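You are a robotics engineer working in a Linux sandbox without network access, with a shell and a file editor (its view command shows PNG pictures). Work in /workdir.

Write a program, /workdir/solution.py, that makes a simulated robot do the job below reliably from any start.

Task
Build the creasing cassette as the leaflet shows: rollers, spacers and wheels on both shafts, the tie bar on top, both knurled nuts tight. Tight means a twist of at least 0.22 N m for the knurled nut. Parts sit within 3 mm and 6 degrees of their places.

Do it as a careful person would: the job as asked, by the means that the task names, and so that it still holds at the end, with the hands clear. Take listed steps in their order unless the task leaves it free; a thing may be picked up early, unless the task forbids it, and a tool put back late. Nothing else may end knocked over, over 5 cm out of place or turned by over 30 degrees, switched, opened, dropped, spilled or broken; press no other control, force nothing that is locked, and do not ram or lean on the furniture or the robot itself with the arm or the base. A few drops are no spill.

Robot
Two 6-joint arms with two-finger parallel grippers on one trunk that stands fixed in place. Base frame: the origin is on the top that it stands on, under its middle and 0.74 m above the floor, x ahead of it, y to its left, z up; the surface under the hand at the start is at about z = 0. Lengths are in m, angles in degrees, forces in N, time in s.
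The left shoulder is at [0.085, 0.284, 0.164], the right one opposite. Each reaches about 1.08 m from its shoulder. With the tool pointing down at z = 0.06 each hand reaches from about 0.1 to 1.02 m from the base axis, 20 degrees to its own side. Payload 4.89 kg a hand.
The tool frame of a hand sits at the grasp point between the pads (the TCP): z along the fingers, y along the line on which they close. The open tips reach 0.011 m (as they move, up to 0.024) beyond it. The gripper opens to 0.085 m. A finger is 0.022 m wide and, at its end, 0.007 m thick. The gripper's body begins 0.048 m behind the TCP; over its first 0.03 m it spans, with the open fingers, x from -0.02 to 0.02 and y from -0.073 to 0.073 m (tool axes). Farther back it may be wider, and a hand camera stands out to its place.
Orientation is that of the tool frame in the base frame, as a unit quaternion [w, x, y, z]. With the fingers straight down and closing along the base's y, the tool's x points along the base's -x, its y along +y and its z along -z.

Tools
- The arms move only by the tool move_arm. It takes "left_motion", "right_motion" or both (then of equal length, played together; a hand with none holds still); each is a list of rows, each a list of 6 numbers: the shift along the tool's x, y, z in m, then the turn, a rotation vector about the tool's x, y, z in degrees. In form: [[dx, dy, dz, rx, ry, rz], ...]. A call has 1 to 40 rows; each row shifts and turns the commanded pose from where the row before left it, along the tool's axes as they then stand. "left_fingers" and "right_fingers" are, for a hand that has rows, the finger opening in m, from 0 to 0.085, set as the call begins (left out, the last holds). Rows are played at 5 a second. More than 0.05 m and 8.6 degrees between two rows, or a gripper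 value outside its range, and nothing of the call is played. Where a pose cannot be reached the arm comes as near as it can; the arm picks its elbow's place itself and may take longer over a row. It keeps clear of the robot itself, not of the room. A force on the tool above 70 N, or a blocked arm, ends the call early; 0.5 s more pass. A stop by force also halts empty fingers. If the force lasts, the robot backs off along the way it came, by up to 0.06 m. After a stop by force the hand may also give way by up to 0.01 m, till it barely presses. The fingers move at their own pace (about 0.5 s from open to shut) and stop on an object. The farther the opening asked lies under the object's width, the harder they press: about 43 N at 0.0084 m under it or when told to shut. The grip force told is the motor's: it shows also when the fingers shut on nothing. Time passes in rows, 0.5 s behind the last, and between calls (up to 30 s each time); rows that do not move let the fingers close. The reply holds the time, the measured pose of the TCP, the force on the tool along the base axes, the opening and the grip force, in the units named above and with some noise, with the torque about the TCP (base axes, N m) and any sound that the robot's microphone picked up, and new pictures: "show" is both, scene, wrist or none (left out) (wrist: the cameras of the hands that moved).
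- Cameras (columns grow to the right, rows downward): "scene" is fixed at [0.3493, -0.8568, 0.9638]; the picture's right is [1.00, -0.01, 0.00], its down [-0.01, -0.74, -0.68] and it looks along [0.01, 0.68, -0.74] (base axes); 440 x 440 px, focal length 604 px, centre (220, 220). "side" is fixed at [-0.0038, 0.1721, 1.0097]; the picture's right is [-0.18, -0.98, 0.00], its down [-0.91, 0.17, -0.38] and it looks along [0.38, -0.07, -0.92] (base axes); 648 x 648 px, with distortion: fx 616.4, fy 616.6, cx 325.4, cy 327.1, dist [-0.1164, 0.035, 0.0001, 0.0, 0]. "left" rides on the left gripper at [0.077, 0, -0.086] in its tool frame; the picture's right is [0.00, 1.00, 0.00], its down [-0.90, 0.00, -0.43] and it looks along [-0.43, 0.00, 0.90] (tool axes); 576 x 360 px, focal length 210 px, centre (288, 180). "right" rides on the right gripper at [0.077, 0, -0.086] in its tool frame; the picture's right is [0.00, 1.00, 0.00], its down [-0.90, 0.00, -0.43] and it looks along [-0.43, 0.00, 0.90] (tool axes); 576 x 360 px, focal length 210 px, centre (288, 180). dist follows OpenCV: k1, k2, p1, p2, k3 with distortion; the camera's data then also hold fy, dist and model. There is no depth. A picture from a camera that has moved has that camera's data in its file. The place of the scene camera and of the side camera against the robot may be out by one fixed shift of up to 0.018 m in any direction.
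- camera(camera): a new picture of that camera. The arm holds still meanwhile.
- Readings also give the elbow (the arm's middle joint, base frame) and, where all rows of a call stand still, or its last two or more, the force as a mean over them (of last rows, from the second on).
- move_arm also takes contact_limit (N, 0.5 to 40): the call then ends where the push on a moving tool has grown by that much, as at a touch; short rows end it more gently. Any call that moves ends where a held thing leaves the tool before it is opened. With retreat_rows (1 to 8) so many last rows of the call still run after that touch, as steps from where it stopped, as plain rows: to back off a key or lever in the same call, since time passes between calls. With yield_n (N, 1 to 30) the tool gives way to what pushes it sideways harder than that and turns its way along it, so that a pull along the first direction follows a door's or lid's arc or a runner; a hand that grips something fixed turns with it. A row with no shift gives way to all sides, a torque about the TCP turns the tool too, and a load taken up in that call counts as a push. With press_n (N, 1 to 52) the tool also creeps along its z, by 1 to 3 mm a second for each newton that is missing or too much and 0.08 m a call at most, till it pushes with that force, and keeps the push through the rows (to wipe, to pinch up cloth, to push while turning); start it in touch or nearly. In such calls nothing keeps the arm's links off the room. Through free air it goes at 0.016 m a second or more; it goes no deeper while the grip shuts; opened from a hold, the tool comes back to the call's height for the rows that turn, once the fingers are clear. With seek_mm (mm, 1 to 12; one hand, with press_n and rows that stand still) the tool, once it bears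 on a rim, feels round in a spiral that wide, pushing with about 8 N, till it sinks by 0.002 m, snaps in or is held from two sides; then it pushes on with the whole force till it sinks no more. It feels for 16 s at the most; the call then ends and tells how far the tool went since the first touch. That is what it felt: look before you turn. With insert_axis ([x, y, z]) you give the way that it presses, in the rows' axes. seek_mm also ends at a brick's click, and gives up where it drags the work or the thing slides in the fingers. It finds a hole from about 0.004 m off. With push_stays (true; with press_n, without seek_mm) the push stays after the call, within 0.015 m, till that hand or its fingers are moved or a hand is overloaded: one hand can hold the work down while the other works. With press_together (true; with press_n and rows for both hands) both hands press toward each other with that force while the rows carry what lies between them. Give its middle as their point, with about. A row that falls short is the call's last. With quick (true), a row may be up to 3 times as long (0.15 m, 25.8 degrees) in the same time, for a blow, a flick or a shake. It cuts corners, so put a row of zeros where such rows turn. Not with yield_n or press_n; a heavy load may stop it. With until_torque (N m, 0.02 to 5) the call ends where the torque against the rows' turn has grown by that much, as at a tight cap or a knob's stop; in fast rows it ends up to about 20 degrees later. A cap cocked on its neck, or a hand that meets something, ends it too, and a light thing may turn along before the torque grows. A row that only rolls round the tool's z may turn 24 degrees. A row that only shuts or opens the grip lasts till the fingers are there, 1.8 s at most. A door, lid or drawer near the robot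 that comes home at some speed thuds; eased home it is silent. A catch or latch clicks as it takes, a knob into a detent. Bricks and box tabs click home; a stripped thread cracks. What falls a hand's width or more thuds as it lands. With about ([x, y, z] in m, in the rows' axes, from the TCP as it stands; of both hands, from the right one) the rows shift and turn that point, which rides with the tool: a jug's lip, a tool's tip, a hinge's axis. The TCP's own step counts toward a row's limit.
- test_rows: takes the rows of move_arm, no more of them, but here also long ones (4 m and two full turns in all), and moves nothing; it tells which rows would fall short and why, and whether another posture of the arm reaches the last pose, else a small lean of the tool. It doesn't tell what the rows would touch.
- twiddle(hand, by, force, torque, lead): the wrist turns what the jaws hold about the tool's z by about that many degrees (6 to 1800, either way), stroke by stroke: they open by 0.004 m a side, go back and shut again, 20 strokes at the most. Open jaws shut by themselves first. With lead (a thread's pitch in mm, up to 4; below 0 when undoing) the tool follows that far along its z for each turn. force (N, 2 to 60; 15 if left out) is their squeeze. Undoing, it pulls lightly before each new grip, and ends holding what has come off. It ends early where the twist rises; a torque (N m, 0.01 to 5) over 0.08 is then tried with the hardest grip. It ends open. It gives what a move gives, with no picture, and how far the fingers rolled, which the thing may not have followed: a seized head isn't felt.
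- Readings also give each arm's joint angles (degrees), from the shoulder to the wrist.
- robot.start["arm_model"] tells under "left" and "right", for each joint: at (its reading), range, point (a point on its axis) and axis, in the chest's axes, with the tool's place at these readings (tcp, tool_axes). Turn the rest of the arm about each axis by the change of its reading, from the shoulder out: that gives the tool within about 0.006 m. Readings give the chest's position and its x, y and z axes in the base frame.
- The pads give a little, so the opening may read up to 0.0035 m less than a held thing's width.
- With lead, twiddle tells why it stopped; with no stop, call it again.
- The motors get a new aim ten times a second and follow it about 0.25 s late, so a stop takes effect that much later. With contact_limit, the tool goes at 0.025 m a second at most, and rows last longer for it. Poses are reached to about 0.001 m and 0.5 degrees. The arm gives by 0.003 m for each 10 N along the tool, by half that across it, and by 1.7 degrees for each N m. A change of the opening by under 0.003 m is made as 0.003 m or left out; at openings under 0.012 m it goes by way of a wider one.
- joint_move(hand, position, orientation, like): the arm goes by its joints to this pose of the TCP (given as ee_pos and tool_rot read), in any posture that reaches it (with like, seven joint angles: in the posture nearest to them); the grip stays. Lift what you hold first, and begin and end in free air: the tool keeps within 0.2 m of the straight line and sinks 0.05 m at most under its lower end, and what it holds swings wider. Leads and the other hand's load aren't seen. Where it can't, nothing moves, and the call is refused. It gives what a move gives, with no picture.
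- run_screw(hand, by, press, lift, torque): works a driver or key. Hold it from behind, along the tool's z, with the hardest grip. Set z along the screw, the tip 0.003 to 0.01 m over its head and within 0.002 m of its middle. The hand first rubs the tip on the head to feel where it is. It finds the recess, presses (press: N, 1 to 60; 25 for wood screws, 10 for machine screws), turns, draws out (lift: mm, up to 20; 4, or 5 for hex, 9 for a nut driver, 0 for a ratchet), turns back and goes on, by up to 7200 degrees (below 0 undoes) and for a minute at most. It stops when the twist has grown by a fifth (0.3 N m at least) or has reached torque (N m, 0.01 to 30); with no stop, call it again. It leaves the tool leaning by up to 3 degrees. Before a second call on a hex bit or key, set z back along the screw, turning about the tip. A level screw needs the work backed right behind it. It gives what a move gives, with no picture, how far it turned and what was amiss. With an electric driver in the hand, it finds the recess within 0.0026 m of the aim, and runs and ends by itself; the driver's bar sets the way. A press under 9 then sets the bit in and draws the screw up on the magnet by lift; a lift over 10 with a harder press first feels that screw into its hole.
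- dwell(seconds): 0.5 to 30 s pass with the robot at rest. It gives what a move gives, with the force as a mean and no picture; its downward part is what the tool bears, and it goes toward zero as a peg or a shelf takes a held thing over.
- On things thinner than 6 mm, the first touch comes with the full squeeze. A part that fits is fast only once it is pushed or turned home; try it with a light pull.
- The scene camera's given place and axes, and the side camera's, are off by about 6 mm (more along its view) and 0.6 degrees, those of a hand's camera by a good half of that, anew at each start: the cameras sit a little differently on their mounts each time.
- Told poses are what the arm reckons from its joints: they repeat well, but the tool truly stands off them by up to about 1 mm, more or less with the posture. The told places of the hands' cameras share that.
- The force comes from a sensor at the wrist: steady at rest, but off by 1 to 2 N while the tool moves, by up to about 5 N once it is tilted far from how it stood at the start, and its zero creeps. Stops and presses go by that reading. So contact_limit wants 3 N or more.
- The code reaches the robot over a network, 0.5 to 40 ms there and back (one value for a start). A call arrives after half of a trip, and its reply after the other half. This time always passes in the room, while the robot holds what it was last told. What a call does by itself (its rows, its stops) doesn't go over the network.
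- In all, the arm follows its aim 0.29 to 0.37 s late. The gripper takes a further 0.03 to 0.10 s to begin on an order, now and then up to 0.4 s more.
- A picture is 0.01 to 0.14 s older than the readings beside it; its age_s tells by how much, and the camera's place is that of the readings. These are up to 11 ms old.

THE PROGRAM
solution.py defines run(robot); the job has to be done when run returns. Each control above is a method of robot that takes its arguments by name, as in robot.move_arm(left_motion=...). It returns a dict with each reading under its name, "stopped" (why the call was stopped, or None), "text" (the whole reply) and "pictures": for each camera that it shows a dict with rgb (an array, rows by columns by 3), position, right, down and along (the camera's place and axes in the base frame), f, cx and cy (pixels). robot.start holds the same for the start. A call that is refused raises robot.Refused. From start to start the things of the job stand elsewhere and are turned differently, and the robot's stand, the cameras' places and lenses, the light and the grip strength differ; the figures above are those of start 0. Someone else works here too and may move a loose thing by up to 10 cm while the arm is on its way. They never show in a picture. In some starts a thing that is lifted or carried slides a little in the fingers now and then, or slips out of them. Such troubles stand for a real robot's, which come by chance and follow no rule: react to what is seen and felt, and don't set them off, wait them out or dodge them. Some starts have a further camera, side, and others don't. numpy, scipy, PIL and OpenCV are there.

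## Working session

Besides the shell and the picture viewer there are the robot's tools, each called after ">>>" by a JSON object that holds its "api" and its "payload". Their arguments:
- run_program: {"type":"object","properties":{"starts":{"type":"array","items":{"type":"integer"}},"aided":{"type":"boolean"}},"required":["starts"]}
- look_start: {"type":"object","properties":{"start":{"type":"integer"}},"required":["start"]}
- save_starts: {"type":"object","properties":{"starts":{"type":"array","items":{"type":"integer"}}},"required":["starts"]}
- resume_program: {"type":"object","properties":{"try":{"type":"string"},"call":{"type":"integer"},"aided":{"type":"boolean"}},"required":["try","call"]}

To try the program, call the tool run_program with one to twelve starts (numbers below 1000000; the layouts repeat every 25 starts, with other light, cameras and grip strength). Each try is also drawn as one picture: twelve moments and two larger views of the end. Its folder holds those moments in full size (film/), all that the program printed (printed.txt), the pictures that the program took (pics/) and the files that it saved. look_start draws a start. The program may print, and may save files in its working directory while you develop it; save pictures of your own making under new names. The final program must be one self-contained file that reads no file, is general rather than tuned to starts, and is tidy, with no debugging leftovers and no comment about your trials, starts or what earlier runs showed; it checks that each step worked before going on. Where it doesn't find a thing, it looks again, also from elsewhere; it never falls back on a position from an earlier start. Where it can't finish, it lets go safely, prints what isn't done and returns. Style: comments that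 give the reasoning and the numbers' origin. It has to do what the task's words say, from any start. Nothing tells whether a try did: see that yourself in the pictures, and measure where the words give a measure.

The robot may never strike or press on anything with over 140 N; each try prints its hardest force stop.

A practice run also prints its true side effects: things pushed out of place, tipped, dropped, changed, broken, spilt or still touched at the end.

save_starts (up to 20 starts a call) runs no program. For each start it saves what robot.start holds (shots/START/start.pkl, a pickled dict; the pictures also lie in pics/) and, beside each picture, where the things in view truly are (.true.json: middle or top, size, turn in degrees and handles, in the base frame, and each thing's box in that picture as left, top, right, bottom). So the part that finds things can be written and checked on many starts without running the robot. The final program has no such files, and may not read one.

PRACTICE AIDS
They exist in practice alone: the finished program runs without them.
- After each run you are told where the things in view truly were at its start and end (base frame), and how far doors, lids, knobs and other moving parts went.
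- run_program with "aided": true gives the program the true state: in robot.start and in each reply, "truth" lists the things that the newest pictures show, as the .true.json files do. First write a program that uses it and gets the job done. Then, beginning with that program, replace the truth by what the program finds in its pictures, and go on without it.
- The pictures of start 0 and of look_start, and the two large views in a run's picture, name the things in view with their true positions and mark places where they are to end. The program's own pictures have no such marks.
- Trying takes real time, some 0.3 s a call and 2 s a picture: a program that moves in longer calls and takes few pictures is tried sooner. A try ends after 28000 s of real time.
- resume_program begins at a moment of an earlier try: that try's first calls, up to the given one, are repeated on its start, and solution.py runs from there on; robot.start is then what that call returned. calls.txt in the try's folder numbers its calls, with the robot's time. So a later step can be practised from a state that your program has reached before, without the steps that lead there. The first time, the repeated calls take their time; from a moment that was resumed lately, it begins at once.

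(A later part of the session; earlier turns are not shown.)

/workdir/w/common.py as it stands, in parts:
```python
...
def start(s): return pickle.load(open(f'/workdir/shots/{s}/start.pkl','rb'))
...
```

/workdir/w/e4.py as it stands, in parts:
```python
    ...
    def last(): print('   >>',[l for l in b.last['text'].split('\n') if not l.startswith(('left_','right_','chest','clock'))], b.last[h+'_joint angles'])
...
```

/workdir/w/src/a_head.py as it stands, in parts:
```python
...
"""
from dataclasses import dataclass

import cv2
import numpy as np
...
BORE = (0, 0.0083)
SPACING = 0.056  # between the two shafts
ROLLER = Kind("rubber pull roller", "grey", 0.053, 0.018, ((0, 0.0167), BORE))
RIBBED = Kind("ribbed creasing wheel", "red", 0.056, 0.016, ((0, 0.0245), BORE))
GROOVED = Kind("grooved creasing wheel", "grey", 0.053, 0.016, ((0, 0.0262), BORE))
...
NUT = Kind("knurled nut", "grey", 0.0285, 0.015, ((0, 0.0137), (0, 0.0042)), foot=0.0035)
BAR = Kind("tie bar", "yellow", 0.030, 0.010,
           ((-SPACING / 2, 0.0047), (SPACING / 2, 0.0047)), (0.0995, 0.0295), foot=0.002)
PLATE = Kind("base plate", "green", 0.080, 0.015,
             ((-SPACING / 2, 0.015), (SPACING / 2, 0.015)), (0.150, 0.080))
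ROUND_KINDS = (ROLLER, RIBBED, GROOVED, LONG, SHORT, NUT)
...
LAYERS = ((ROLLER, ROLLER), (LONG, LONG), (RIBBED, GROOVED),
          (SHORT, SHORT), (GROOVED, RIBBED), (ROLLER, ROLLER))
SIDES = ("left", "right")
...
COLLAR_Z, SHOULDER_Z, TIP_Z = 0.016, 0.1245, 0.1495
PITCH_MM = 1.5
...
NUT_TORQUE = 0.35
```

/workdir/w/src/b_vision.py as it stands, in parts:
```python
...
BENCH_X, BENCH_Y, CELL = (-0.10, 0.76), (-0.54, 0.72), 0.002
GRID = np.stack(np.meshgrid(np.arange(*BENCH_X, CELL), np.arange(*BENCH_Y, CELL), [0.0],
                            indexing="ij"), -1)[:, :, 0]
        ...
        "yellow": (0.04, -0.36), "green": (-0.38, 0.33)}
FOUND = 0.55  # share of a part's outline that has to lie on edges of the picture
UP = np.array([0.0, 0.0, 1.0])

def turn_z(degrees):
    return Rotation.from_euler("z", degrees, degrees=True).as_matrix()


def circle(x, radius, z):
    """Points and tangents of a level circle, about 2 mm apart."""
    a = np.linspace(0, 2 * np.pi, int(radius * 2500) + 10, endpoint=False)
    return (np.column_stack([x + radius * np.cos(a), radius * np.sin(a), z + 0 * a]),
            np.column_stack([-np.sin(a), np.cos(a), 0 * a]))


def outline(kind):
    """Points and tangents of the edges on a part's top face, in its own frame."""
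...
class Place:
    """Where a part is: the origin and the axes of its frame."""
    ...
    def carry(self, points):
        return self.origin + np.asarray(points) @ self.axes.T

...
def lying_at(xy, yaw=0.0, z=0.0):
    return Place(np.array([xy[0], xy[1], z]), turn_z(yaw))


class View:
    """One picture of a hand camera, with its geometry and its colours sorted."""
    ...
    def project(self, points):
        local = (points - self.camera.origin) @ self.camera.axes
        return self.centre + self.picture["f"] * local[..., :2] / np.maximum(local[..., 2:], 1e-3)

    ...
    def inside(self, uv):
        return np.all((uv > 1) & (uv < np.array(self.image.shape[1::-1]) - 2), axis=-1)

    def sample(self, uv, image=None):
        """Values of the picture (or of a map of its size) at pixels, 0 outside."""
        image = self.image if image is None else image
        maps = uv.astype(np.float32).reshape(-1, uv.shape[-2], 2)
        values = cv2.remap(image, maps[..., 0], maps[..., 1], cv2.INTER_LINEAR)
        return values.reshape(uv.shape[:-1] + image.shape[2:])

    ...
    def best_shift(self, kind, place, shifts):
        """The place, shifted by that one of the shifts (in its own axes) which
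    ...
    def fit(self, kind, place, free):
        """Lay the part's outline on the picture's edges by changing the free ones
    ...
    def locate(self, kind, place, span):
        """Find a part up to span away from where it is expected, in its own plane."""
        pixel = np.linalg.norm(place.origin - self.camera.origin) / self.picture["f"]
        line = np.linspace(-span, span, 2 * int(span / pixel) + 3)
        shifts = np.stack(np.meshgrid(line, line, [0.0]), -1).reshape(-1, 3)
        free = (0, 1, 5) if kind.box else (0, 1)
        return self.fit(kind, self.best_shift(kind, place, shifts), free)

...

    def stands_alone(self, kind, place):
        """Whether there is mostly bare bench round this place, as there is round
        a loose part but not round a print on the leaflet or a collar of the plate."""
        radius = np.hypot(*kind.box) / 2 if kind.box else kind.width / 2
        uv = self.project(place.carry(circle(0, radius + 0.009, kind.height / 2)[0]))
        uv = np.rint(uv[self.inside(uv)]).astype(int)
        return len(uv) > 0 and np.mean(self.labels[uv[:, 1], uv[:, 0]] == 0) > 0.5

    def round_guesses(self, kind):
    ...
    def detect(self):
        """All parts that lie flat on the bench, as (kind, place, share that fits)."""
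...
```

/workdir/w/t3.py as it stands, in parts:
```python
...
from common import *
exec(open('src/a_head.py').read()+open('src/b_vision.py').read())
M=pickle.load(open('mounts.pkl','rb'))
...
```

```bash
cd /workdir/w; python3 - <<'E'
s=open('src/a_head.py').read()
s=s.replace('((0, 0.0245), BORE)','((0, 0.0232), BORE)')
s=s.replace('''"green", 0.080, 0.015,''','''"green", 0.080, 0.016,''').replace('(0.150, 0.080))','(0.1485, 0.0785))')
open('src/a_head.py','w').write(s)
s=open('src/b_vision.py').read()
s=s.replace('''    def stands_alone(self, kind, place):
        """Whether there is mostly bare bench round this place, as there is round
        a loose part but not round a print on the leaflet or a collar of the plate."""
        radius = np.hypot(*kind.box) / 2 if kind.box else kind.width / 2
        uv = self.project(place.carry(circle(0, radius + 0.009, kind.height / 2)[0]))
        uv = np.rint(uv[self.inside(uv)]).astype(int)
        return len(uv) > 0 and np.mean(self.labels[uv[:, 1], uv[:, 0]] == 0) > 0.5
''','''    def bare(self, points):
        """Which of these points have the bare bench behind them in the picture."""
        return self.sample(self.project(points), (self.labels == 0).astype(np.float32)) > 0.5

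    def stands_alone(self, kind, place):
        """Whether there is mostly bare bench round this place, as there is round
        a loose part but not round a print on the leaflet or a collar of the plate."""
        radius = np.hypot(*kind.box) / 2 if kind.box else kind.width / 2
        around = place.carry(circle(0, radius + 0.009, kind.height / 2)[0])
        return self.bare(around).sum() > 0.5 * self.inside(self.project(around)).sum()
''')
open('src/b_vision.py','w').write(s)
E
cat > src/c_bench.py <<'E'
def calibrate(views):
    """The error of a camera's mount, from parts that it saw from several poses.

    The mount and the parts' places are fitted together, so that all sightings of
    one part meet at its known height. Only the mount's stated scatter is assumed.
    """
    scatter = np.repeat([0.0035, np.radians(0.35)], 3)
    mount = np.zeros(6)
    for _ in range(2):  # the second round finds the edges with the right scale
        marks, sightings = [], []
        for view in views:
            view.mount(mount)
            for kind, place, share in view.detect():
                if share < 0.7 or kind is PLATE:
                    continue
                top = place.carry(kind.height * UP)
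                same = [n for n, (other, spot) in enumerate(marks)
                        if other is kind and np.linalg.norm(spot - top) < 0.025]
                if not same:
                    marks.append((kind, top))
                sightings.append((view, same[0] if same else len(marks) - 1, view.project(top)))

        def misses(x):
            for view in views:
                view.mount(x[:6])
            tops = [top + (*shift, 0) for (_, top), shift in zip(marks, x[6:].reshape(-1, 2))]
            pixels = [view.project(np.array(tops[n])) - pixel for view, n, pixel in sightings]
            return np.concatenate([np.ravel(pixels) / 0.4, x[:6] / scatter])

        mount = least_squares(misses, np.r_[mount, np.zeros(2 * len(marks))],
                              loss="soft_l1", x_scale=0.001).x[:6]
    for view in views:
        view.mount(mount)
    return mount


@dataclass(eq=False)
class Part:
    """A loose part on the bench."""
    kind: Kind
    place: Place
    evidence: float  # grows with each good fit; labels and glints stay near zero

    @property
    def sure(self):
        return self.evidence > 0.3

    def distances(self):
        """How far each cell of the map is from the part's outline."""
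        local = (GRID - self.place.origin) @ self.place.axes
        if self.kind.box:
            beyond = np.abs(local[..., :2]) - np.array(self.kind.box) / 2
            return np.linalg.norm(np.maximum(beyond, 0), axis=2)
        return np.hypot(local[..., 0], local[..., 1]) - self.kind.width / 2


class Bench:
    """What the pictures have shown so far: bare bench, loose parts and the plate."""

    def __init__(self):
        self.bare = np.zeros(GRID.shape[:2], bool)
        self.parts = []
        self.plate = None

    def update(self, view):
        """Take in a picture. Gives the parts that it shows."""
        # The opening drops thin lines where two colours mix to that of the bench.
        self.bare |= ndimage.binary_opening(view.bare(GRID), np.ones((3, 3)))
        seen = []
        for part in list(self.parts):  # known parts go by their shape, which glare doesn't spoil
            place, share = view.locate(part.kind, part.place, 0.004)
            face = circle(0, 0.4 * part.kind.width, part.kind.height)[0]
            if share > CLEAR:
                part.place, part.evidence = place, part.evidence + share - FOUND
                seen.append(part)
            elif view.bare(part.place.carry(face)).mean() > 0.6:
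                self.parts.remove(part)
        for kind, place, share in view.detect():
            if kind is PLATE:
                self.plate = self.plate or Part(kind, place, 1.0)
                continue
            near = [part for part in self.parts
                    if np.linalg.norm(part.place.origin - place.origin) < 0.02]
            if any(part in seen or (part.sure and share < CLEAR) for part in near):
                continue
            self.parts = [part for part in self.parts if part not in near]
            evidence = sum(part.evidence for part in near if part.kind is kind)
            self.parts.append(Part(kind, place, evidence + share - FOUND))
            if share > CLEAR:
                seen.append(self.parts[-1])
        return seen

    def heights(self, without=None):
        """A cautious height map of the bench, if need be without one part."""
        # Whatever isn't known is taken to be as high as a jar, and to rise away
        # from the robot as steeply as the leaflet leans: 0.265 over 0.19.
        rows = np.arange(len(self.bare))[:, None]
        behind = (rows - np.maximum.accumulate(rows * self.bare, axis=0)) * CELL
        height = np.where(self.bare, 0, np.maximum(1.4 * behind, 0.08))
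        known = [(part, part.distances()) for part in (*self.parts, self.plate)
                 if part.sure or part is without]
        for part, distance in known:  # the strips that a part itself hid from the camera
            height[~self.bare & (distance < part.kind.height + 0.012)] = part.kind.height
        for part, distance in known:
            if part is without:
                height[distance < 0.012] = 0
        for part, distance in known:
            if part is not without:
                height[distance < CELL / 2] = part.kind.height
        for x, _ in PLATE.circles:  # the shafts, as wide as the wheels that go on them
            axis = self.plate.place.carry([x, 0, 0])
            height[np.linalg.norm(GRID - axis, axis=2) < RIBBED.width / 2] = TIP_Z
        return height

    def room(self, without=None):
        """A function that tells how far sideways a set of points is from everything."""
        height, step = self.heights(without), 0.01
        gaps = CELL * np.array([
            cv2.distanceTransform((height <= level * step).astype(np.uint8), cv2.DIST_L2, 5)
            for level in range(30)])

        def clearance(points):
            cells = np.rint((points[:, :2] - GRID[0, 0, :2]) / CELL)
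            index = np.column_stack([(points[:, 2] - 0.004) // step, cells]).astype(int)
            return gaps[tuple(np.clip(index, 0, np.array(gaps.shape) - 1).T)].min()
        return clearance


E
cat > src/d_arm.py <<'E'
# ---------------------------------------------------------------- moving

WRIST = 0.242  # from the TCP back along the tool to the wrist's centre (arm_model)
# The wrist's centre has to stay this far from the arm's own foot, else the arm
# folds into itself.
WRIST_RANGE = (0.255, 0.82)
CRUISE_Z = 0.22  # a held part clears the studs, and the hand's body the leaflet
STILL = [[0.0] * 6]


class Setback(Exception):
    """A step went wrong in a way that a new attempt may mend."""


class Unfinished(Exception):
    """The job can't be carried on."""


def tool_at(point, yaw, tilt=0.0):
    lean = Rotation.from_euler("y", tilt, degrees=True).as_matrix()
    return Place(np.array(point, float), turn_z(yaw) @ np.diag([-1.0, 1.0, -1.0]) @ lean)


def raised(place, height):
    return Place(place.origin + height * UP, place.axes)


def wrapped(degrees):
    return (degrees + 180) % 360 - 180


def tip_reach(gap):
    """How far the fingertips reach beyond the TCP: they swing out as they close."""
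    return float(np.interp(gap, (0, 0.03, 0.053, 0.07, 0.085),
                           (0.0237, 0.0235, 0.020, 0.016, 0.011)))


def hand_points(gap):
    """Points on the outside of the hand, from the fingertips up, in the tool's frame."""
    tip, pad = tip_reach(gap), gap / 2
    sections = ((0.011, pad, tip), (0.011, pad + 0.007, tip), (0.011, pad + 0.013, tip - 0.02),
                (0.015, pad + 0.025, tip - 0.04), (0.02, 0.073, -0.048), (0.045, 0.073, -0.08),
                (0.06, 0.06, -0.16), (0.08, 0.08, -WRIST))
    points = [(i * x, j * y, z) for x, y, z in sections for i in (-1, 0, 1) for j in (-1, 1)]
    camera = [(x, y, -0.068) for x in (0.06, 0.10) for y in (-0.045, 0, 0.045)]
    return np.array(points + camera)


def rows_through(places, split=True):
    """The rows of move_arm from the first place through the others."""
    rows = []
    for a, b in zip(places, places[1:]):
        shift = a.axes.T @ (b.origin - a.origin)
        turn = Rotation.from_matrix(a.axes.T @ b.axes).as_rotvec(degrees=True)
        count = int(max(np.linalg.norm(shift) / 0.048, np.linalg.norm(turn) / 8.4)) * split + 1
        for n in range(count):
            back = Rotation.from_rotvec(-turn * n / count, degrees=True)
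            rows.append([*back.apply(shift / count).tolist(), *(turn / count).tolist()])
    return rows


class Arm:
    """One arm with its gripper and its camera."""

    def __init__(self, robot, hand):
        self.robot, self.hand, self.reply = robot, hand, robot.start
        self.inward = 1 if hand == "right" else -1  # the sense of turning toward the middle
        self.foot = (np.array(robot.start["chest position"])
                     + robot.start["arm_model"][hand]["point"][0]
                     @ np.array(robot.start["chest axes"]))[:2]
        self.mount = np.zeros(6)
        self.plate = None  # the plate's place as this arm's own camera sees it

    @property
    def tool(self):
        w, *xyz = self.reply[f"{self.hand}_tool_rot"]
        return Place(np.array(self.reply[f"{self.hand}_ee_pos"]),
                     Rotation.from_quat([*xyz, w]).as_matrix())

    @property
    def gap(self):
        return self.reply[f"{self.hand}_finger_gap"]

    def view(self):
        return View(self.robot.camera(camera=self.hand)["pictures"][self.hand], self.mount)

    def stance(self, tool):
        """A tool's place as bearing and distance of the wrist from the foot,
        height of the TCP, yaw against that bearing, and tilt."""
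        x, y = tool.carry([0, 0, -WRIST])[:2] - self.foot
        bearing = np.degrees(np.arctan2(y, x))
        yaw = np.degrees(np.arctan2(-tool.axes[0, 1], tool.axes[1, 1]))
        tilt = np.degrees(np.arctan2(tool.axes[2, 0], -tool.axes[2, 2]))
        return np.array([bearing, np.hypot(x, y), tool.origin[2], wrapped(yaw - bearing), tilt])

    def tool_for(self, bearing, distance, z, twist, tilt):
        """The inverse of stance."""
        wrist = self.foot + turn_z(bearing)[:2, 0] * distance
        axes = tool_at((0, 0, 0), bearing + twist, tilt).axes
        return Place(np.array([*wrist + WRIST * axes[:2, 2], z]), axes)

    def route(self, start, goal):
        """Up, round the foot at cruising height, and down. Going round keeps the
        wrist away from the foot and the last joint within its range."""
        a, b = self.stance(start), self.stance(goal)
        a[2], b[2] = max(a[2], CRUISE_Z), max(b[2], CRUISE_Z)
        return [self.tool_for(*a + share * (b - a)) for share in np.linspace(0, 1, 7)] + [goal]

    def can_visit(self, *goals):
        places = [self.tool]
        for goal in goals:
            places += self.route(places[-1], goal)
        try:
            reply = self.robot.test_rows(**{f"{self.hand}_motion": rows_through(places, False)})
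        except self.robot.Refused:
            return False
        return reply["text"].startswith("every row is in reach")

    def play(self, rows, fingers=None, **options):
        """Play rows; gives why the call was stopped, if it was."""
        if fingers is not None:
            options[f"{self.hand}_fingers"] = float(fingers)
        for n in range(0, len(rows), 40):
            self.reply = self.robot.move_arm(**{f"{self.hand}_motion": rows[n:n + 40]}, **options)
            if self.reply["stopped"]:
                return self.reply["stopped"]
        return None

    def move(self, *places, fingers=None, **options):
        """Go straight through these places, and make sure of the last."""
        for _ in range(3):
            stopped = self.play(rows_through([self.tool, *places]) + STILL, fingers, **options)
            if stopped:
                raise Setback(stopped)
            places = places[-1:]
            if np.linalg.norm(self.tool.origin - places[0].origin) < 0.001:
                return
        if np.linalg.norm(self.tool.origin - places[0].origin) > 0.003:
            raise Setback(f"the {self.hand} arm fell short")

    def travel(self, goal, fingers=None):
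        self.move(*self.route(self.tool, goal), fingers=fingers)

    def set_fingers(self, gap):
        self.play(STILL * 3, gap)

    def park(self):
        """Wait high up over the arm's own side, out of the other arm's way."""
        goal = tool_at((*self.foot + (0.36, -0.06 * self.inward), 0.42), 0)
        if np.linalg.norm(self.tool.origin - goal.origin) > 0.01:
            self.travel(goal)


E
cat > src/e_job.py <<'E'
# ---------------------------------------------------------------- the job

# Where each arm looks from, as (bearing toward the middle, distance of the TCP
# from its foot, tilt). Leaning back, the camera sees the bench next to the foot.
SURVEY = ((15, 0.50, 5), (-15, 0.30, 28), (25, 0.28, 28), (65, 0.32, 25))
SEARCH = ((40, 0.45, 15), (-5, 0.52, 10), (80, 0.30, 30), (5, 0.22, 35), (50, 0.20, 35))
SURVEY_Z = 0.24
LOOK_UP = 0.06    # the last look at a part is from this far above the grip
SQUEEZE = 0.010   # asking this much under a part's width gives the full grip
TOUCH = 8.0       # well above the force sensor's error in motion
ATTEMPTS = 8


@dataclass
class Grasp:
    arm: Arm
    part: Part
    yaw: float
    tilt: float

    @property
    def opening(self):
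        return self.part.kind.width + 0.016

    @property
    def tool(self):
        """The pads, 0.012 back from their ends, straddle the part's middle, with
        their lowest corners just clear of the bench."""
        kind, lean = self.part.kind, np.radians(self.tilt)
        height = kind.foot + 0.012 * np.cos(lean) + 0.011 * np.sin(lean)
        pads = tool_at(self.part.place.origin + height * UP, self.yaw, self.tilt)
        return Place(pads.carry([0, 0, 0.012 - tip_reach(kind.width)]), pads.axes)

    def clearance(self, room):
        return room(self.tool.carry(hand_points(self.opening)))


@dataclass
class Hold:
    """A part in the fingers, and its place in the tool's frame."""
    arm: Arm
    kind: Kind
    seat: Place

    @property
    def place(self):
        tool = self.arm.tool
        return Place(tool.carry(self.seat.origin), tool.axes @ self.seat.axes)

    def tool_for(self, point, yaw, tilt=0.0):
        """Where the tool has to be for the part's underside to be at this point."""
        axes = tool_at(point, yaw, tilt).axes
        return Place(np.array(point) - axes @ self.seat.origin, axes)


class Job:
    def __init__(self, robot):
        self.robot = robot
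        self.arms = [Arm(robot, "right"), Arm(robot, "left")]
        self.bench = Bench()
        self.hold = None

    def call_in(self, arm):
        """Let this arm work: the other one makes room."""
        for other in self.arms:
            if other is not arm:
                other.park()

    # ------------------------------------------------------------ looking round

    def viewpoints(self, arm, table):
        return [tool_at((*arm.foot + turn_z(arm.inward * bearing)[:2, 0] * distance, SURVEY_Z),
                        arm.inward * bearing, tilt) for bearing, distance, tilt in table]

    def views_from(self, arm, places):
        self.call_in(arm)
        for place in places:
            if arm.can_visit(place):
                arm.travel(place, fingers=0.085)
                yield arm.view()

    def survey(self):
        """Look over the bench and the plate with both hands, calibrate, and map."""
        views = {arm: list(self.views_from(arm, self.viewpoints(arm, SURVEY)))
                 for arm in self.arms}
        rough = self.find_plate(views)
        for arm in reversed(self.arms):
            # Opposite yaws over one spot tell a shift of the camera from one of the plate.
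            working = self.working_yaw(arm, rough)
            turns = ((-80, 0.19, 0), (0, 0.19, 0), (90, 0.24, 10), (90, 0.19, 0))
            close = list(self.views_from(arm, [
                tool_at((*rough.origin[:2], z), working + arm.inward * (turn - 90), tilt)
                for turn, z, tilt in turns]))
            views[arm] += close
            arm.mount = calibrate(views[arm])
            fits = [view.locate(PLATE, rough, 0.02) for view in close]
            fits = [(*place.origin[:2], place.yaw) for place, share in fits if share > 0.45]
            if not fits:
                raise Unfinished(f"the {arm.hand} camera can't make out the plate")
            x, y, yaw = np.median(fits, axis=0)
            arm.plate = lying_at((x, y), yaw)
            self.bench.plate = Part(PLATE, arm.plate, 1.0)
        for arm in self.arms:
            for view in views[arm]:
                self.bench.update(view)

    def find_plate(self, views):
        """The plate's rough place, with its x toward the robot's left."""
        def sightings(some):
            return [(share, place) for view in some for kind, place, share in view.detect()
                    if kind is PLATE]

        found = sightings(view for arm in self.arms for view in views[arm])
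        for arm in self.arms:
            if not found:
                found = sightings(self.views_from(arm, self.viewpoints(arm, SEARCH)))
        if not found:
            raise Unfinished("the base plate is nowhere in sight")
        place = max(found, key=lambda item: item[0])[1]
        return lying_at(place.origin, place.yaw % 180)

    @staticmethod
    def working_yaw(arm, plate):
        """Over the shafts the jaws close across the plate, so that no finger comes
        between the two stacks, and the camera is on the arm's own side."""
        return plate.yaw - 90 + 90 * arm.inward

    def search(self, kind):
        """Look round again until a part of this kind turns up that can be taken."""
        for table in (SURVEY, SEARCH):
            for arm in self.arms:
                for view in self.views_from(arm, self.viewpoints(arm, table)):
                    if any(part.kind is kind for part in self.bench.update(view)):
                        grasp = self.plan(kind)
                        if grasp:
                            return grasp
        raise Unfinished(f"no {kind.name} can be found within reach")

    # ------------------------------------------------------------ taking a part

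    def plan(self, kind):
        """The most comfortable grasp of any part of this kind that the arm can make."""
        options = []
        for part in self.bench.parts:
            if part.kind is not kind or part.evidence < 0.15:
                continue
            room = self.bench.room(without=part)
            yaws = part.place.yaw + np.array([0, 180]) if kind.box else np.arange(-180, 180, 15)
            for arm, yaw, tilt in product(self.arms, yaws, (0, 15, 25, 35)):
                grasp = Grasp(arm, part, yaw, tilt)
                _, distance, _, twist, _ = arm.stance(grasp.tool)
                if not WRIST_RANGE[0] < distance < WRIST_RANGE[1] or abs(twist) > 150:
                    continue
                clearance = grasp.clearance(room)
                if clearance > 0.003:
                    # In rough order of weight: a doubtful part, a leaning grasp (the part
                    # has to be set down again), tight room, a long reach, a turned wrist.
                    cost = (10 * (not part.sure) + 2 * (tilt > 0) + tilt / 30
                            + 200 * max(0.018 - clearance, 0) + 3 * abs(distance - 0.4)
                            + abs(twist) / 200)
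                    options.append((cost, grasp))
        for _, grasp in sorted(options, key=lambda option: option[0])[:80]:
            arm = grasp.arm
            self.call_in(arm)
            over_plate = tool_at(arm.plate.carry(CRUISE_Z * UP), self.working_yaw(arm, arm.plate))
            if arm.can_visit(grasp.tool, over_plate):
                return grasp
        return None

    def take(self, kind):
        """Pick up a part of this kind; gives the grasp."""
        grasp = self.plan(kind) or self.search(kind)
        arm, part = grasp.arm, grasp.part
        arm.travel(raised(grasp.tool, LOOK_UP), fingers=grasp.opening)
        planned = part.place
        if part not in self.bench.update(arm.view()):
            self.bench.parts = [other for other in self.bench.parts if other is not part]
            raise Setback(f"the {kind.name} isn't where it was")
        if kind.box:
            grasp.yaw += wrapped(part.place.yaw - planned.yaw)
        if grasp.clearance(self.bench.room(without=part)) < 0.002:
            raise Setback(f"there is no room for the fingers beside the {kind.name}")
        arm.move(raised(grasp.tool, 0.035))
        arm.move(grasp.tool, contact_limit=TOUCH)
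        arm.set_fingers(kind.width - SQUEEZE)
        if not self.grips(arm, kind):
            arm.set_fingers(grasp.opening)
            raise Setback(f"the jaws missed the {kind.name}")
        self.bench.parts.remove(part)
        tool = arm.tool
        # The jaws centre the part along their line and square it to the tool.
        origin = tool.axes.T @ (part.place.origin - tool.origin) * (1, 0, 1)
        self.hold = Hold(arm, kind, Place(origin, tool_at(UP, 0, grasp.tilt).axes.T))
        return grasp

    @staticmethod
    def grips(arm, kind):
        """The pads give by up to 0.0035, so a held part reads that much narrower."""
        return -0.005 < arm.gap - kind.width < 0.002

    def inspect(self):
        """Measure in a picture how the part sits in the fingers. It can only have
        slid between the pads and turned about their line. Gives its lean."""
        hold = self.hold
        arm, view = hold.arm, hold.arm.view()
        line = np.arange(-0.015, 0.0151, 0.0005)
        shifts = np.stack(np.meshgrid(line, [0.0], line), -1).reshape(-1, 3)
        place, share = view.fit(hold.kind, view.best_shift(hold.kind, hold.place, shifts),
                                (0, 1, 2, 4))
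        if share < FOUND or not self.grips(arm, hold.kind):
            raise Setback(f"the {hold.kind.name} doesn't sit in the fingers as it should")
        tool = arm.tool
        hold.seat = Place(tool.axes.T @ (place.origin - tool.origin) * (1, 0, 1), hold.seat.axes)
        return np.degrees(np.arcsin(np.linalg.norm(place.axes[:2, 2])))

    def set_down(self):
        """Put the held part on a free spot where the hand can take it upright."""
        hold = self.hold
        arm, room = hold.arm, self.bench.room()
        tilt = np.degrees(np.arctan2(hold.seat.axes[0, 2], -hold.seat.axes[2, 2]))
        opening = hold.kind.width + 0.016
        body = np.vstack([outline(hold.kind)[0] * (1.15, 1.15, 0), [[0, 0, 0]]])
        options = []
        for bearing, distance in product(range(-10, 75, 3), np.arange(0.29, 0.48, 0.015)):
            spot = lying_at(arm.foot + turn_z(arm.inward * bearing)[:2, 0] * distance,
                            arm.inward * bearing)
            tool = hold.tool_for(spot.origin, spot.yaw, tilt)
            clearance = room(np.vstack([spot.carry(body), tool.carry(hand_points(opening))]))
            away = np.linalg.norm(spot.origin[:2] - arm.tool.origin[:2])
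            if clearance > 0.004:
                options.append((away - 20 * min(clearance, 0.03), spot, tool))
        for _, spot, tool in sorted(options, key=lambda option: option[0])[:30]:
            if arm.can_visit(tool):
                break
        else:
            raise Unfinished(f"there is no free spot for the {hold.kind.name}")
        arm.travel(raised(tool, 0.035))
        arm.play(rows_through([arm.tool, raised(tool, -0.001)]) + STILL, contact_limit=TOUCH)
        self.let_go()
        self.bench.parts.append(Part(hold.kind, spot, 1.0))

    def let_go(self):
        self.hold.arm.set_fingers(self.hold.kind.width + 0.016)
        self.hold = None

    # ------------------------------------------------------------ building

    def fetch(self, kind, offset):
        """Bring a part upright over the spot at this offset along the plate.
        Gives a function for the tool's place with the part at a given height there."""
        while self.take(kind).tilt:
            self.set_down()
        hold = self.hold
        arm = hold.arm

        def tool_with_part_at(z):
            return hold.tool_for(arm.plate.carry([offset, 0, z]), self.working_yaw(arm, arm.plate))

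        arm.travel(tool_with_part_at(TIP_Z + 0.035))
        if self.inspect() > 4:
            raise Setback(f"the {kind.name} has tipped in the fingers")
        arm.move(tool_with_part_at(TIP_Z + 0.005))
        return tool_with_part_at

    def feel_on(self, width_mm):
        """Press down lightly and feel round for the hole. Gives the part's height."""
        self.hold.arm.play(STILL * 3, press_n=TOUCH, seek_mm=width_mm)
        return self.hold.place.origin[2]

    def stack(self, kind, offset, seat_z):
        """Thread a roller, spacer or wheel on a shaft."""
        tool_with_part_at = self.fetch(kind, offset)
        arm = self.hold.arm
        # The bore clears the stud by 0.004 all round, but the shaft by only a few tenths.
        arm.move(tool_with_part_at(SHOULDER_Z + 0.003), contact_limit=TOUCH)
        if self.feel_on(4) > SHOULDER_Z - 0.012:
            raise Setback(f"the {kind.name} didn't go on the shaft")
        # The hand can go no deeper than its palm on the stud: the part slides the rest.
        self.let_go()
        arm.move(raised(arm.tool, 0.19 - arm.tool.origin[2]), fingers=0.085)
        self.bench.update(arm.view())

    def tie(self):
        """Lay the tie bar over both studs."""
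        self.fetch(BAR, 0)
        arm = self.hold.arm
        if abs(self.feel_on(4) - SHOULDER_Z) > 0.002:
            raise Setback("the tie bar didn't go down over the studs")
        self.let_go()
        arm.move(raised(arm.tool, 0.05))

    def screw(self, offset):
        """Start a nut on its stud, run it down and tighten it."""
        self.fetch(NUT, offset)
        hold = self.hold
        arm = hold.arm
        if self.feel_on(3) > TIP_Z - 0.003:
            raise Setback("the nut didn't go on the stud")
        self.hold = None
        for _ in range(6):
            arm.reply = self.robot.twiddle(hand=arm.hand, by=1800, lead=PITCH_MM, torque=NUT_TORQUE)
            if "rose to the torque" in (arm.reply["stopped"] or ""):
                break
        arm.move(raised(arm.tool, 0.05))

    def recover(self):
        """Get back to empty hands, high up, after a setback."""
        if self.hold:
            arm = self.hold.arm
            arm.move(raised(arm.tool, max(CRUISE_Z - arm.tool.origin[2], 0)))
            if arm.gap > self.hold.kind.width - SQUEEZE + 0.002:
                self.set_down()
            self.hold = None

    def attempt(self, step, *arguments):
        for _ in range(ATTEMPTS):
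            try:
                self.recover()
                return step(*arguments)
            except Setback as setback:
                print(f"Trying again: {setback}")
        raise Unfinished("a step failed again and again")

    def steps(self):
        """The leaflet's steps, as (words, method, arguments)."""
        offsets = dict(zip(SIDES, (SPACING / 2, -SPACING / 2)))
        steps, z = [("survey of the bench", self.survey, ())], COLLAR_Z
        for layer in LAYERS:
            steps += [(f"{kind.name} on the {side} shaft", self.stack, (kind, offsets[side], z))
                      for side, kind in zip(SIDES, layer)]
            z += layer[0].height
        steps.append(("tie bar", self.tie, ()))
        return steps + [(f"{side} nut", self.screw, (offsets[side],)) for side in SIDES]


def run(robot):
    job = Job(robot)
    steps = job.steps()
    try:
        while steps:
            words, step, arguments = steps[0]
            job.attempt(step, *arguments)
            print(f"Done: {words}")
            steps.pop(0)
    except Unfinished as reason:
        print(f"Stopped, as {reason}. Not done: " + ", ".join(words for words, *_ in steps))
    for arm in job.arms:
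        arm.park()
E
python3 - <<'E'
s=open('/workdir/w/src/a_head.py').read()
s=s.replace('from dataclasses import dataclass\n','from dataclasses import dataclass\nfrom itertools import product\n')
open('/workdir/w/src/a_head.py','w').write(s.rstrip('\n')+'\n\n')
s=open('/workdir/w/src/b_vision.py').read()
s=s.replace('''FOUND = 0.55  # share of a part's outline that has to lie on edges of the picture
''','''# The share of a part's outline that lies on edges of the picture. A part in plain
# view gives 0.8 to 1, a half hidden one less, printed labels up to 0.75.
FOUND, CLEAR = 0.55, 0.75
''')
open('/workdir/w/src/b_vision.py','w').write(s)
E
cat > dev.py <<'E'


# ================= DEV ONLY
import pickle as _pk, traceback as _tb, time as _tm
np.set_printoptions(precision=4, suppress=True, linewidth=200)
_LOG = []
class _Spy:
    def __init__(s, r): s._r = r; s.n = 0; s.out = open('trace.txt', 'w'); s.tag = ''
    def say(s, *a): print(*a, file=s.out, flush=True)
    def __getattr__(s, name):
        f = getattr(s._r, name)
        if name in ('start', 'Refused'): return f
        def g(**k):
            s.n += 1
            who = [x.name for x in _tb.extract_stack()[:-1] if x.name not in ('g', 'play', 'w', '<module>', 'run', '_run', 'attempt')][-4:]
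            r = f(**k)
            if name == 'camera':
                c = k['camera']; _LOG.append(('/'.join(who[-2:]), c, r['pictures'][c], {'mount': _JOB.arms[c == 'left'].mount, 'tool': (_JOB.arms[c == 'left'].tool.origin, _JOB.arms[c == 'left'].tool.axes)}))
                s.say(s.n, 'PIC', len(_LOG) - 1, c, '/'.join(who))
            elif name == 'test_rows':
                if not r['text'].startswith('every'): s.say(s.n, 'TEST', list(k)[0], r['text'][:230].replace('\n', ' '))
            else:
                h = k.get('hand') or ('left' if 'left_motion' in k else 'right')
                o = {a: (len(b) if 'motion' in a else round(b, 4) if isinstance(b, float) else b) for a, b in k.items()}
                extra = [l for l in r['text'].split('\n') if 'sound' in l or 'rolled' in l or 'heard' in l or 'microph' in l]
                s.say(s.n, '/'.join(who), list(o.values()), 't', r['clock'], r[h + '_ee_pos'], 'F', r[h + '_wrist_force'], 'gap', r[h + '_finger_gap'], r[h + '_grip_force'], r['stopped'] or '', extra or '')
            return r
        return g
def _wrap(cls, name, show):
    f = getattr(cls, name)
    def w(self, *a, **k):
        r = f(self, *a, **k); _SPY.say('   >>', name, show(self, r, *a)); return r
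    setattr(cls, name, w)
_wrap(Job, 'survey', lambda j, r: '\n'.join([f'{a.hand} mount {a.mount} plate {a.plate.origin} {a.plate.yaw:.2f}' for a in j.arms] + [f'      {p.kind.name} {p.place.origin} {p.evidence:.2f}' for p in j.bench.parts]))
_wrap(Job, 'plan', lambda j, g, k: g and f'{k.name} {g.arm.hand} {g.part.place.origin} yaw {g.yaw:.0f} tilt {g.tilt} clear {g.clearance(j.bench.room(g.part)):.4f}')
_wrap(Job, 'take', lambda j, g, k: f'seat {j.hold.seat.origin}')
_wrap(Job, 'inspect', lambda j, r: f'seat {j.hold.seat.origin} lean {r}')
_wrap(Job, 'feel_on', lambda j, r, *a: f'{j.hold.arm.hand} {j.hold.kind.name} on plate {(j.hold.place.origin - j.hold.arm.plate.origin) @ j.hold.arm.plate.axes}')
_init = Job.__init__
def _i(self, robot):
    global _JOB
    _JOB = self; _init(self, robot)
Job.__init__ = _i
_print = print
def print(*a, **k):
    _print(*a, **k) if ('file' in k or not str(a[0]).startswith('Done')) else None
    if 'file' not in k: _SPY.say('##', *a)
_run = run
def run(robot):
    global _SPY
    _SPY = _Spy(robot); t0 = _tm.time()
    try: _run(_SPY)
    finally:
        _pk.dump(_LOG, open('log.pkl', 'wb'))
        try: _pk.dump({'bare': _JOB.bench.bare, 'h': _JOB.bench.heights()}, open('map.pkl', 'wb'))
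        except Exception: pass
        _print('calls', _SPY.n, 'pics', len(_LOG), 'real', round(_tm.time() - t0))
E
cat > build.sh <<'E'
#!/bin/sh
cd /workdir/w
cat src/a_head.py src/b_vision.py src/c_bench.py src/d_arm.py src/e_job.py > ../solution.py
[ "$1" = dev ] && cat dev.py >> ../solution.py
python3 -c "import ast;ast.parse(open('/workdir/solution.py').read())" && wc -l ../solution.py
E
chmod +x build.sh; ./build.sh dev
python3 t3.py cal | tail -9
```

```text
998 ../solution.py
8 0.51s/pic [4, 3, 8, 2, 5, 13, 11, 5, 13, 8, 11, 9, 5, 3, 11] plate 9 [374.14  90.79  89.85   0.72] [0.7  0.54 0.2  0.06]
rubber pull roller 192 [0.57 0.74 0.99] [ 0.8  1.6 12.6]
short spacer 73 [0.58 0.7  0.92] [ 0.7  1.3 13.9]
knurled nut 110 [0.58 0.76 0.95] [0.8 1.7 2.6]
ribbed creasing wheel 110 [0.59 0.75 0.88] [0.7 1.3 2.7]
grooved creasing wheel 96 [0.55 0.64 0.98] [0.7 1.7 3.9]
long spacer 91 [0.57 0.79 0.95] [0.7 1.5 3.4]
tie bar 48 [0.74 0.8  0.91] [0.8 1.7 3.4]
43 6
```

>>> {"api": "run_program", "payload": {"starts": [0]}}

```text
start 0: the program ran to its end; ended at 598 s after 359 calls; force stops 0; side effects: none; picture: runs/014_start0/film.png
truly, at the start (base frame, m): rubber pull roller middle [0.427, -0.125, 0.009], turned -93.0 degrees; long spacer middle [0.237, 0.238, 0.013], turned -78.0 degrees; ribbed creasing wheel middle [0.545, -0.166, 0.008], turned -48.0 degrees; short spacer middle [0.466, 0.05, 0.007], turned 143.0 degrees; grooved creasing wheel middle [0.363, 0.409, 0.008], turned -9.0 degrees; rubber pull roller middle [0.278, 0.152, 0.009], turned -30.0 degrees; rubber pull roller middle [0.263, -0.073, 0.009], turned -46.0 degrees; long spacer middle [0.367, -0.224, 0.013], turned -97.0 degrees; grooved creasing wheel middle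 [0.183, -0.186, 0.008], turned 104.0 degrees; short spacer middle [0.325, 0.23, 0.007], turned 179.0 degrees; ribbed creasing wheel middle [0.229, 0.065, 0.008], turned 178.0 degrees; rubber pull roller middle [0.275, 0.421, 0.009], turned -24.0 degrees; tie bar middle [0.454, 0.357, 0.005], turned -124.0 degrees; knurled nut middle [0.138, 0.075, 0.008], turned -158.0 degrees; knurled nut middle [0.299, -0.265, 0.008], turned -113.0 degrees; leaflet middle [0.618, 0.104, 0.133], turned -90.0 degrees
truly, at the end (base frame, m): rubber pull roller middle [0.427, -0.125, 0.009], turned -93.0 degrees; long spacer middle [0.375, 0.062, 0.047], turned -110.0 degrees; ribbed creasing wheel middle [0.375, 0.062, 0.098], turned -5.0 degrees; short spacer middle [0.375, 0.061, 0.083], turned -125.0 degrees; grooved creasing wheel middle [0.375, 0.061, 0.068], turned -101.0 degrees; rubber pull roller middle [0.375, 0.062, 0.025], turned -80.0 degrees; rubber pull roller middle [0.375, 0.118, 0.025], turned -14.0 degrees; long spacer middle [0.375, 0.118, 0.047], turned -44.0 degrees; grooved creasing wheel middle [0.375, 0.118, 0.098], turned 134.0 degrees; short spacer middle [0.375, 0.118, 0.083], turned 118.0 degrees; ribbed creasing wheel middle [0.375, 0.118, 0.068], turned 150.0 degrees; rubber pull roller middle [0.375, 0.118, 0.115], turned -113.0 degrees; tie bar middle [0.454, 0.357, 0.005], turned -124.0 degrees; knurled nut middle [0.138, 0.075, 0.008], turned -158.0 degrees; knurled nut middle [0.299, -0.265, 0.008], turned -113.0 degrees; grease tin middle [0.35, -0.43, 0.028], turned -100.0 degrees
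Trying again: the long spacer isn't where it was
Trying again: the rubber pull roller isn't where it was
Trying again: the rubber pull roller isn't where it was
Trying again: the rubber pull roller isn't where it was
Trying again: the rubber pull roller isn't where it was
Trying again: the rubber pull roller isn't where it was
Trying again: the rubber pull roller isn't where it was
Trying again: the rubber pull roller isn't where it was
Trying again: the rubber pull roller isn't where it was
Trying again: the rubber pull roller isn't where it was
Stopped, as a step failed again and again. Not done: rubber pull roller on the right shaft, tie bar, left nut, right nut
calls 359 pics 67 real 538
```

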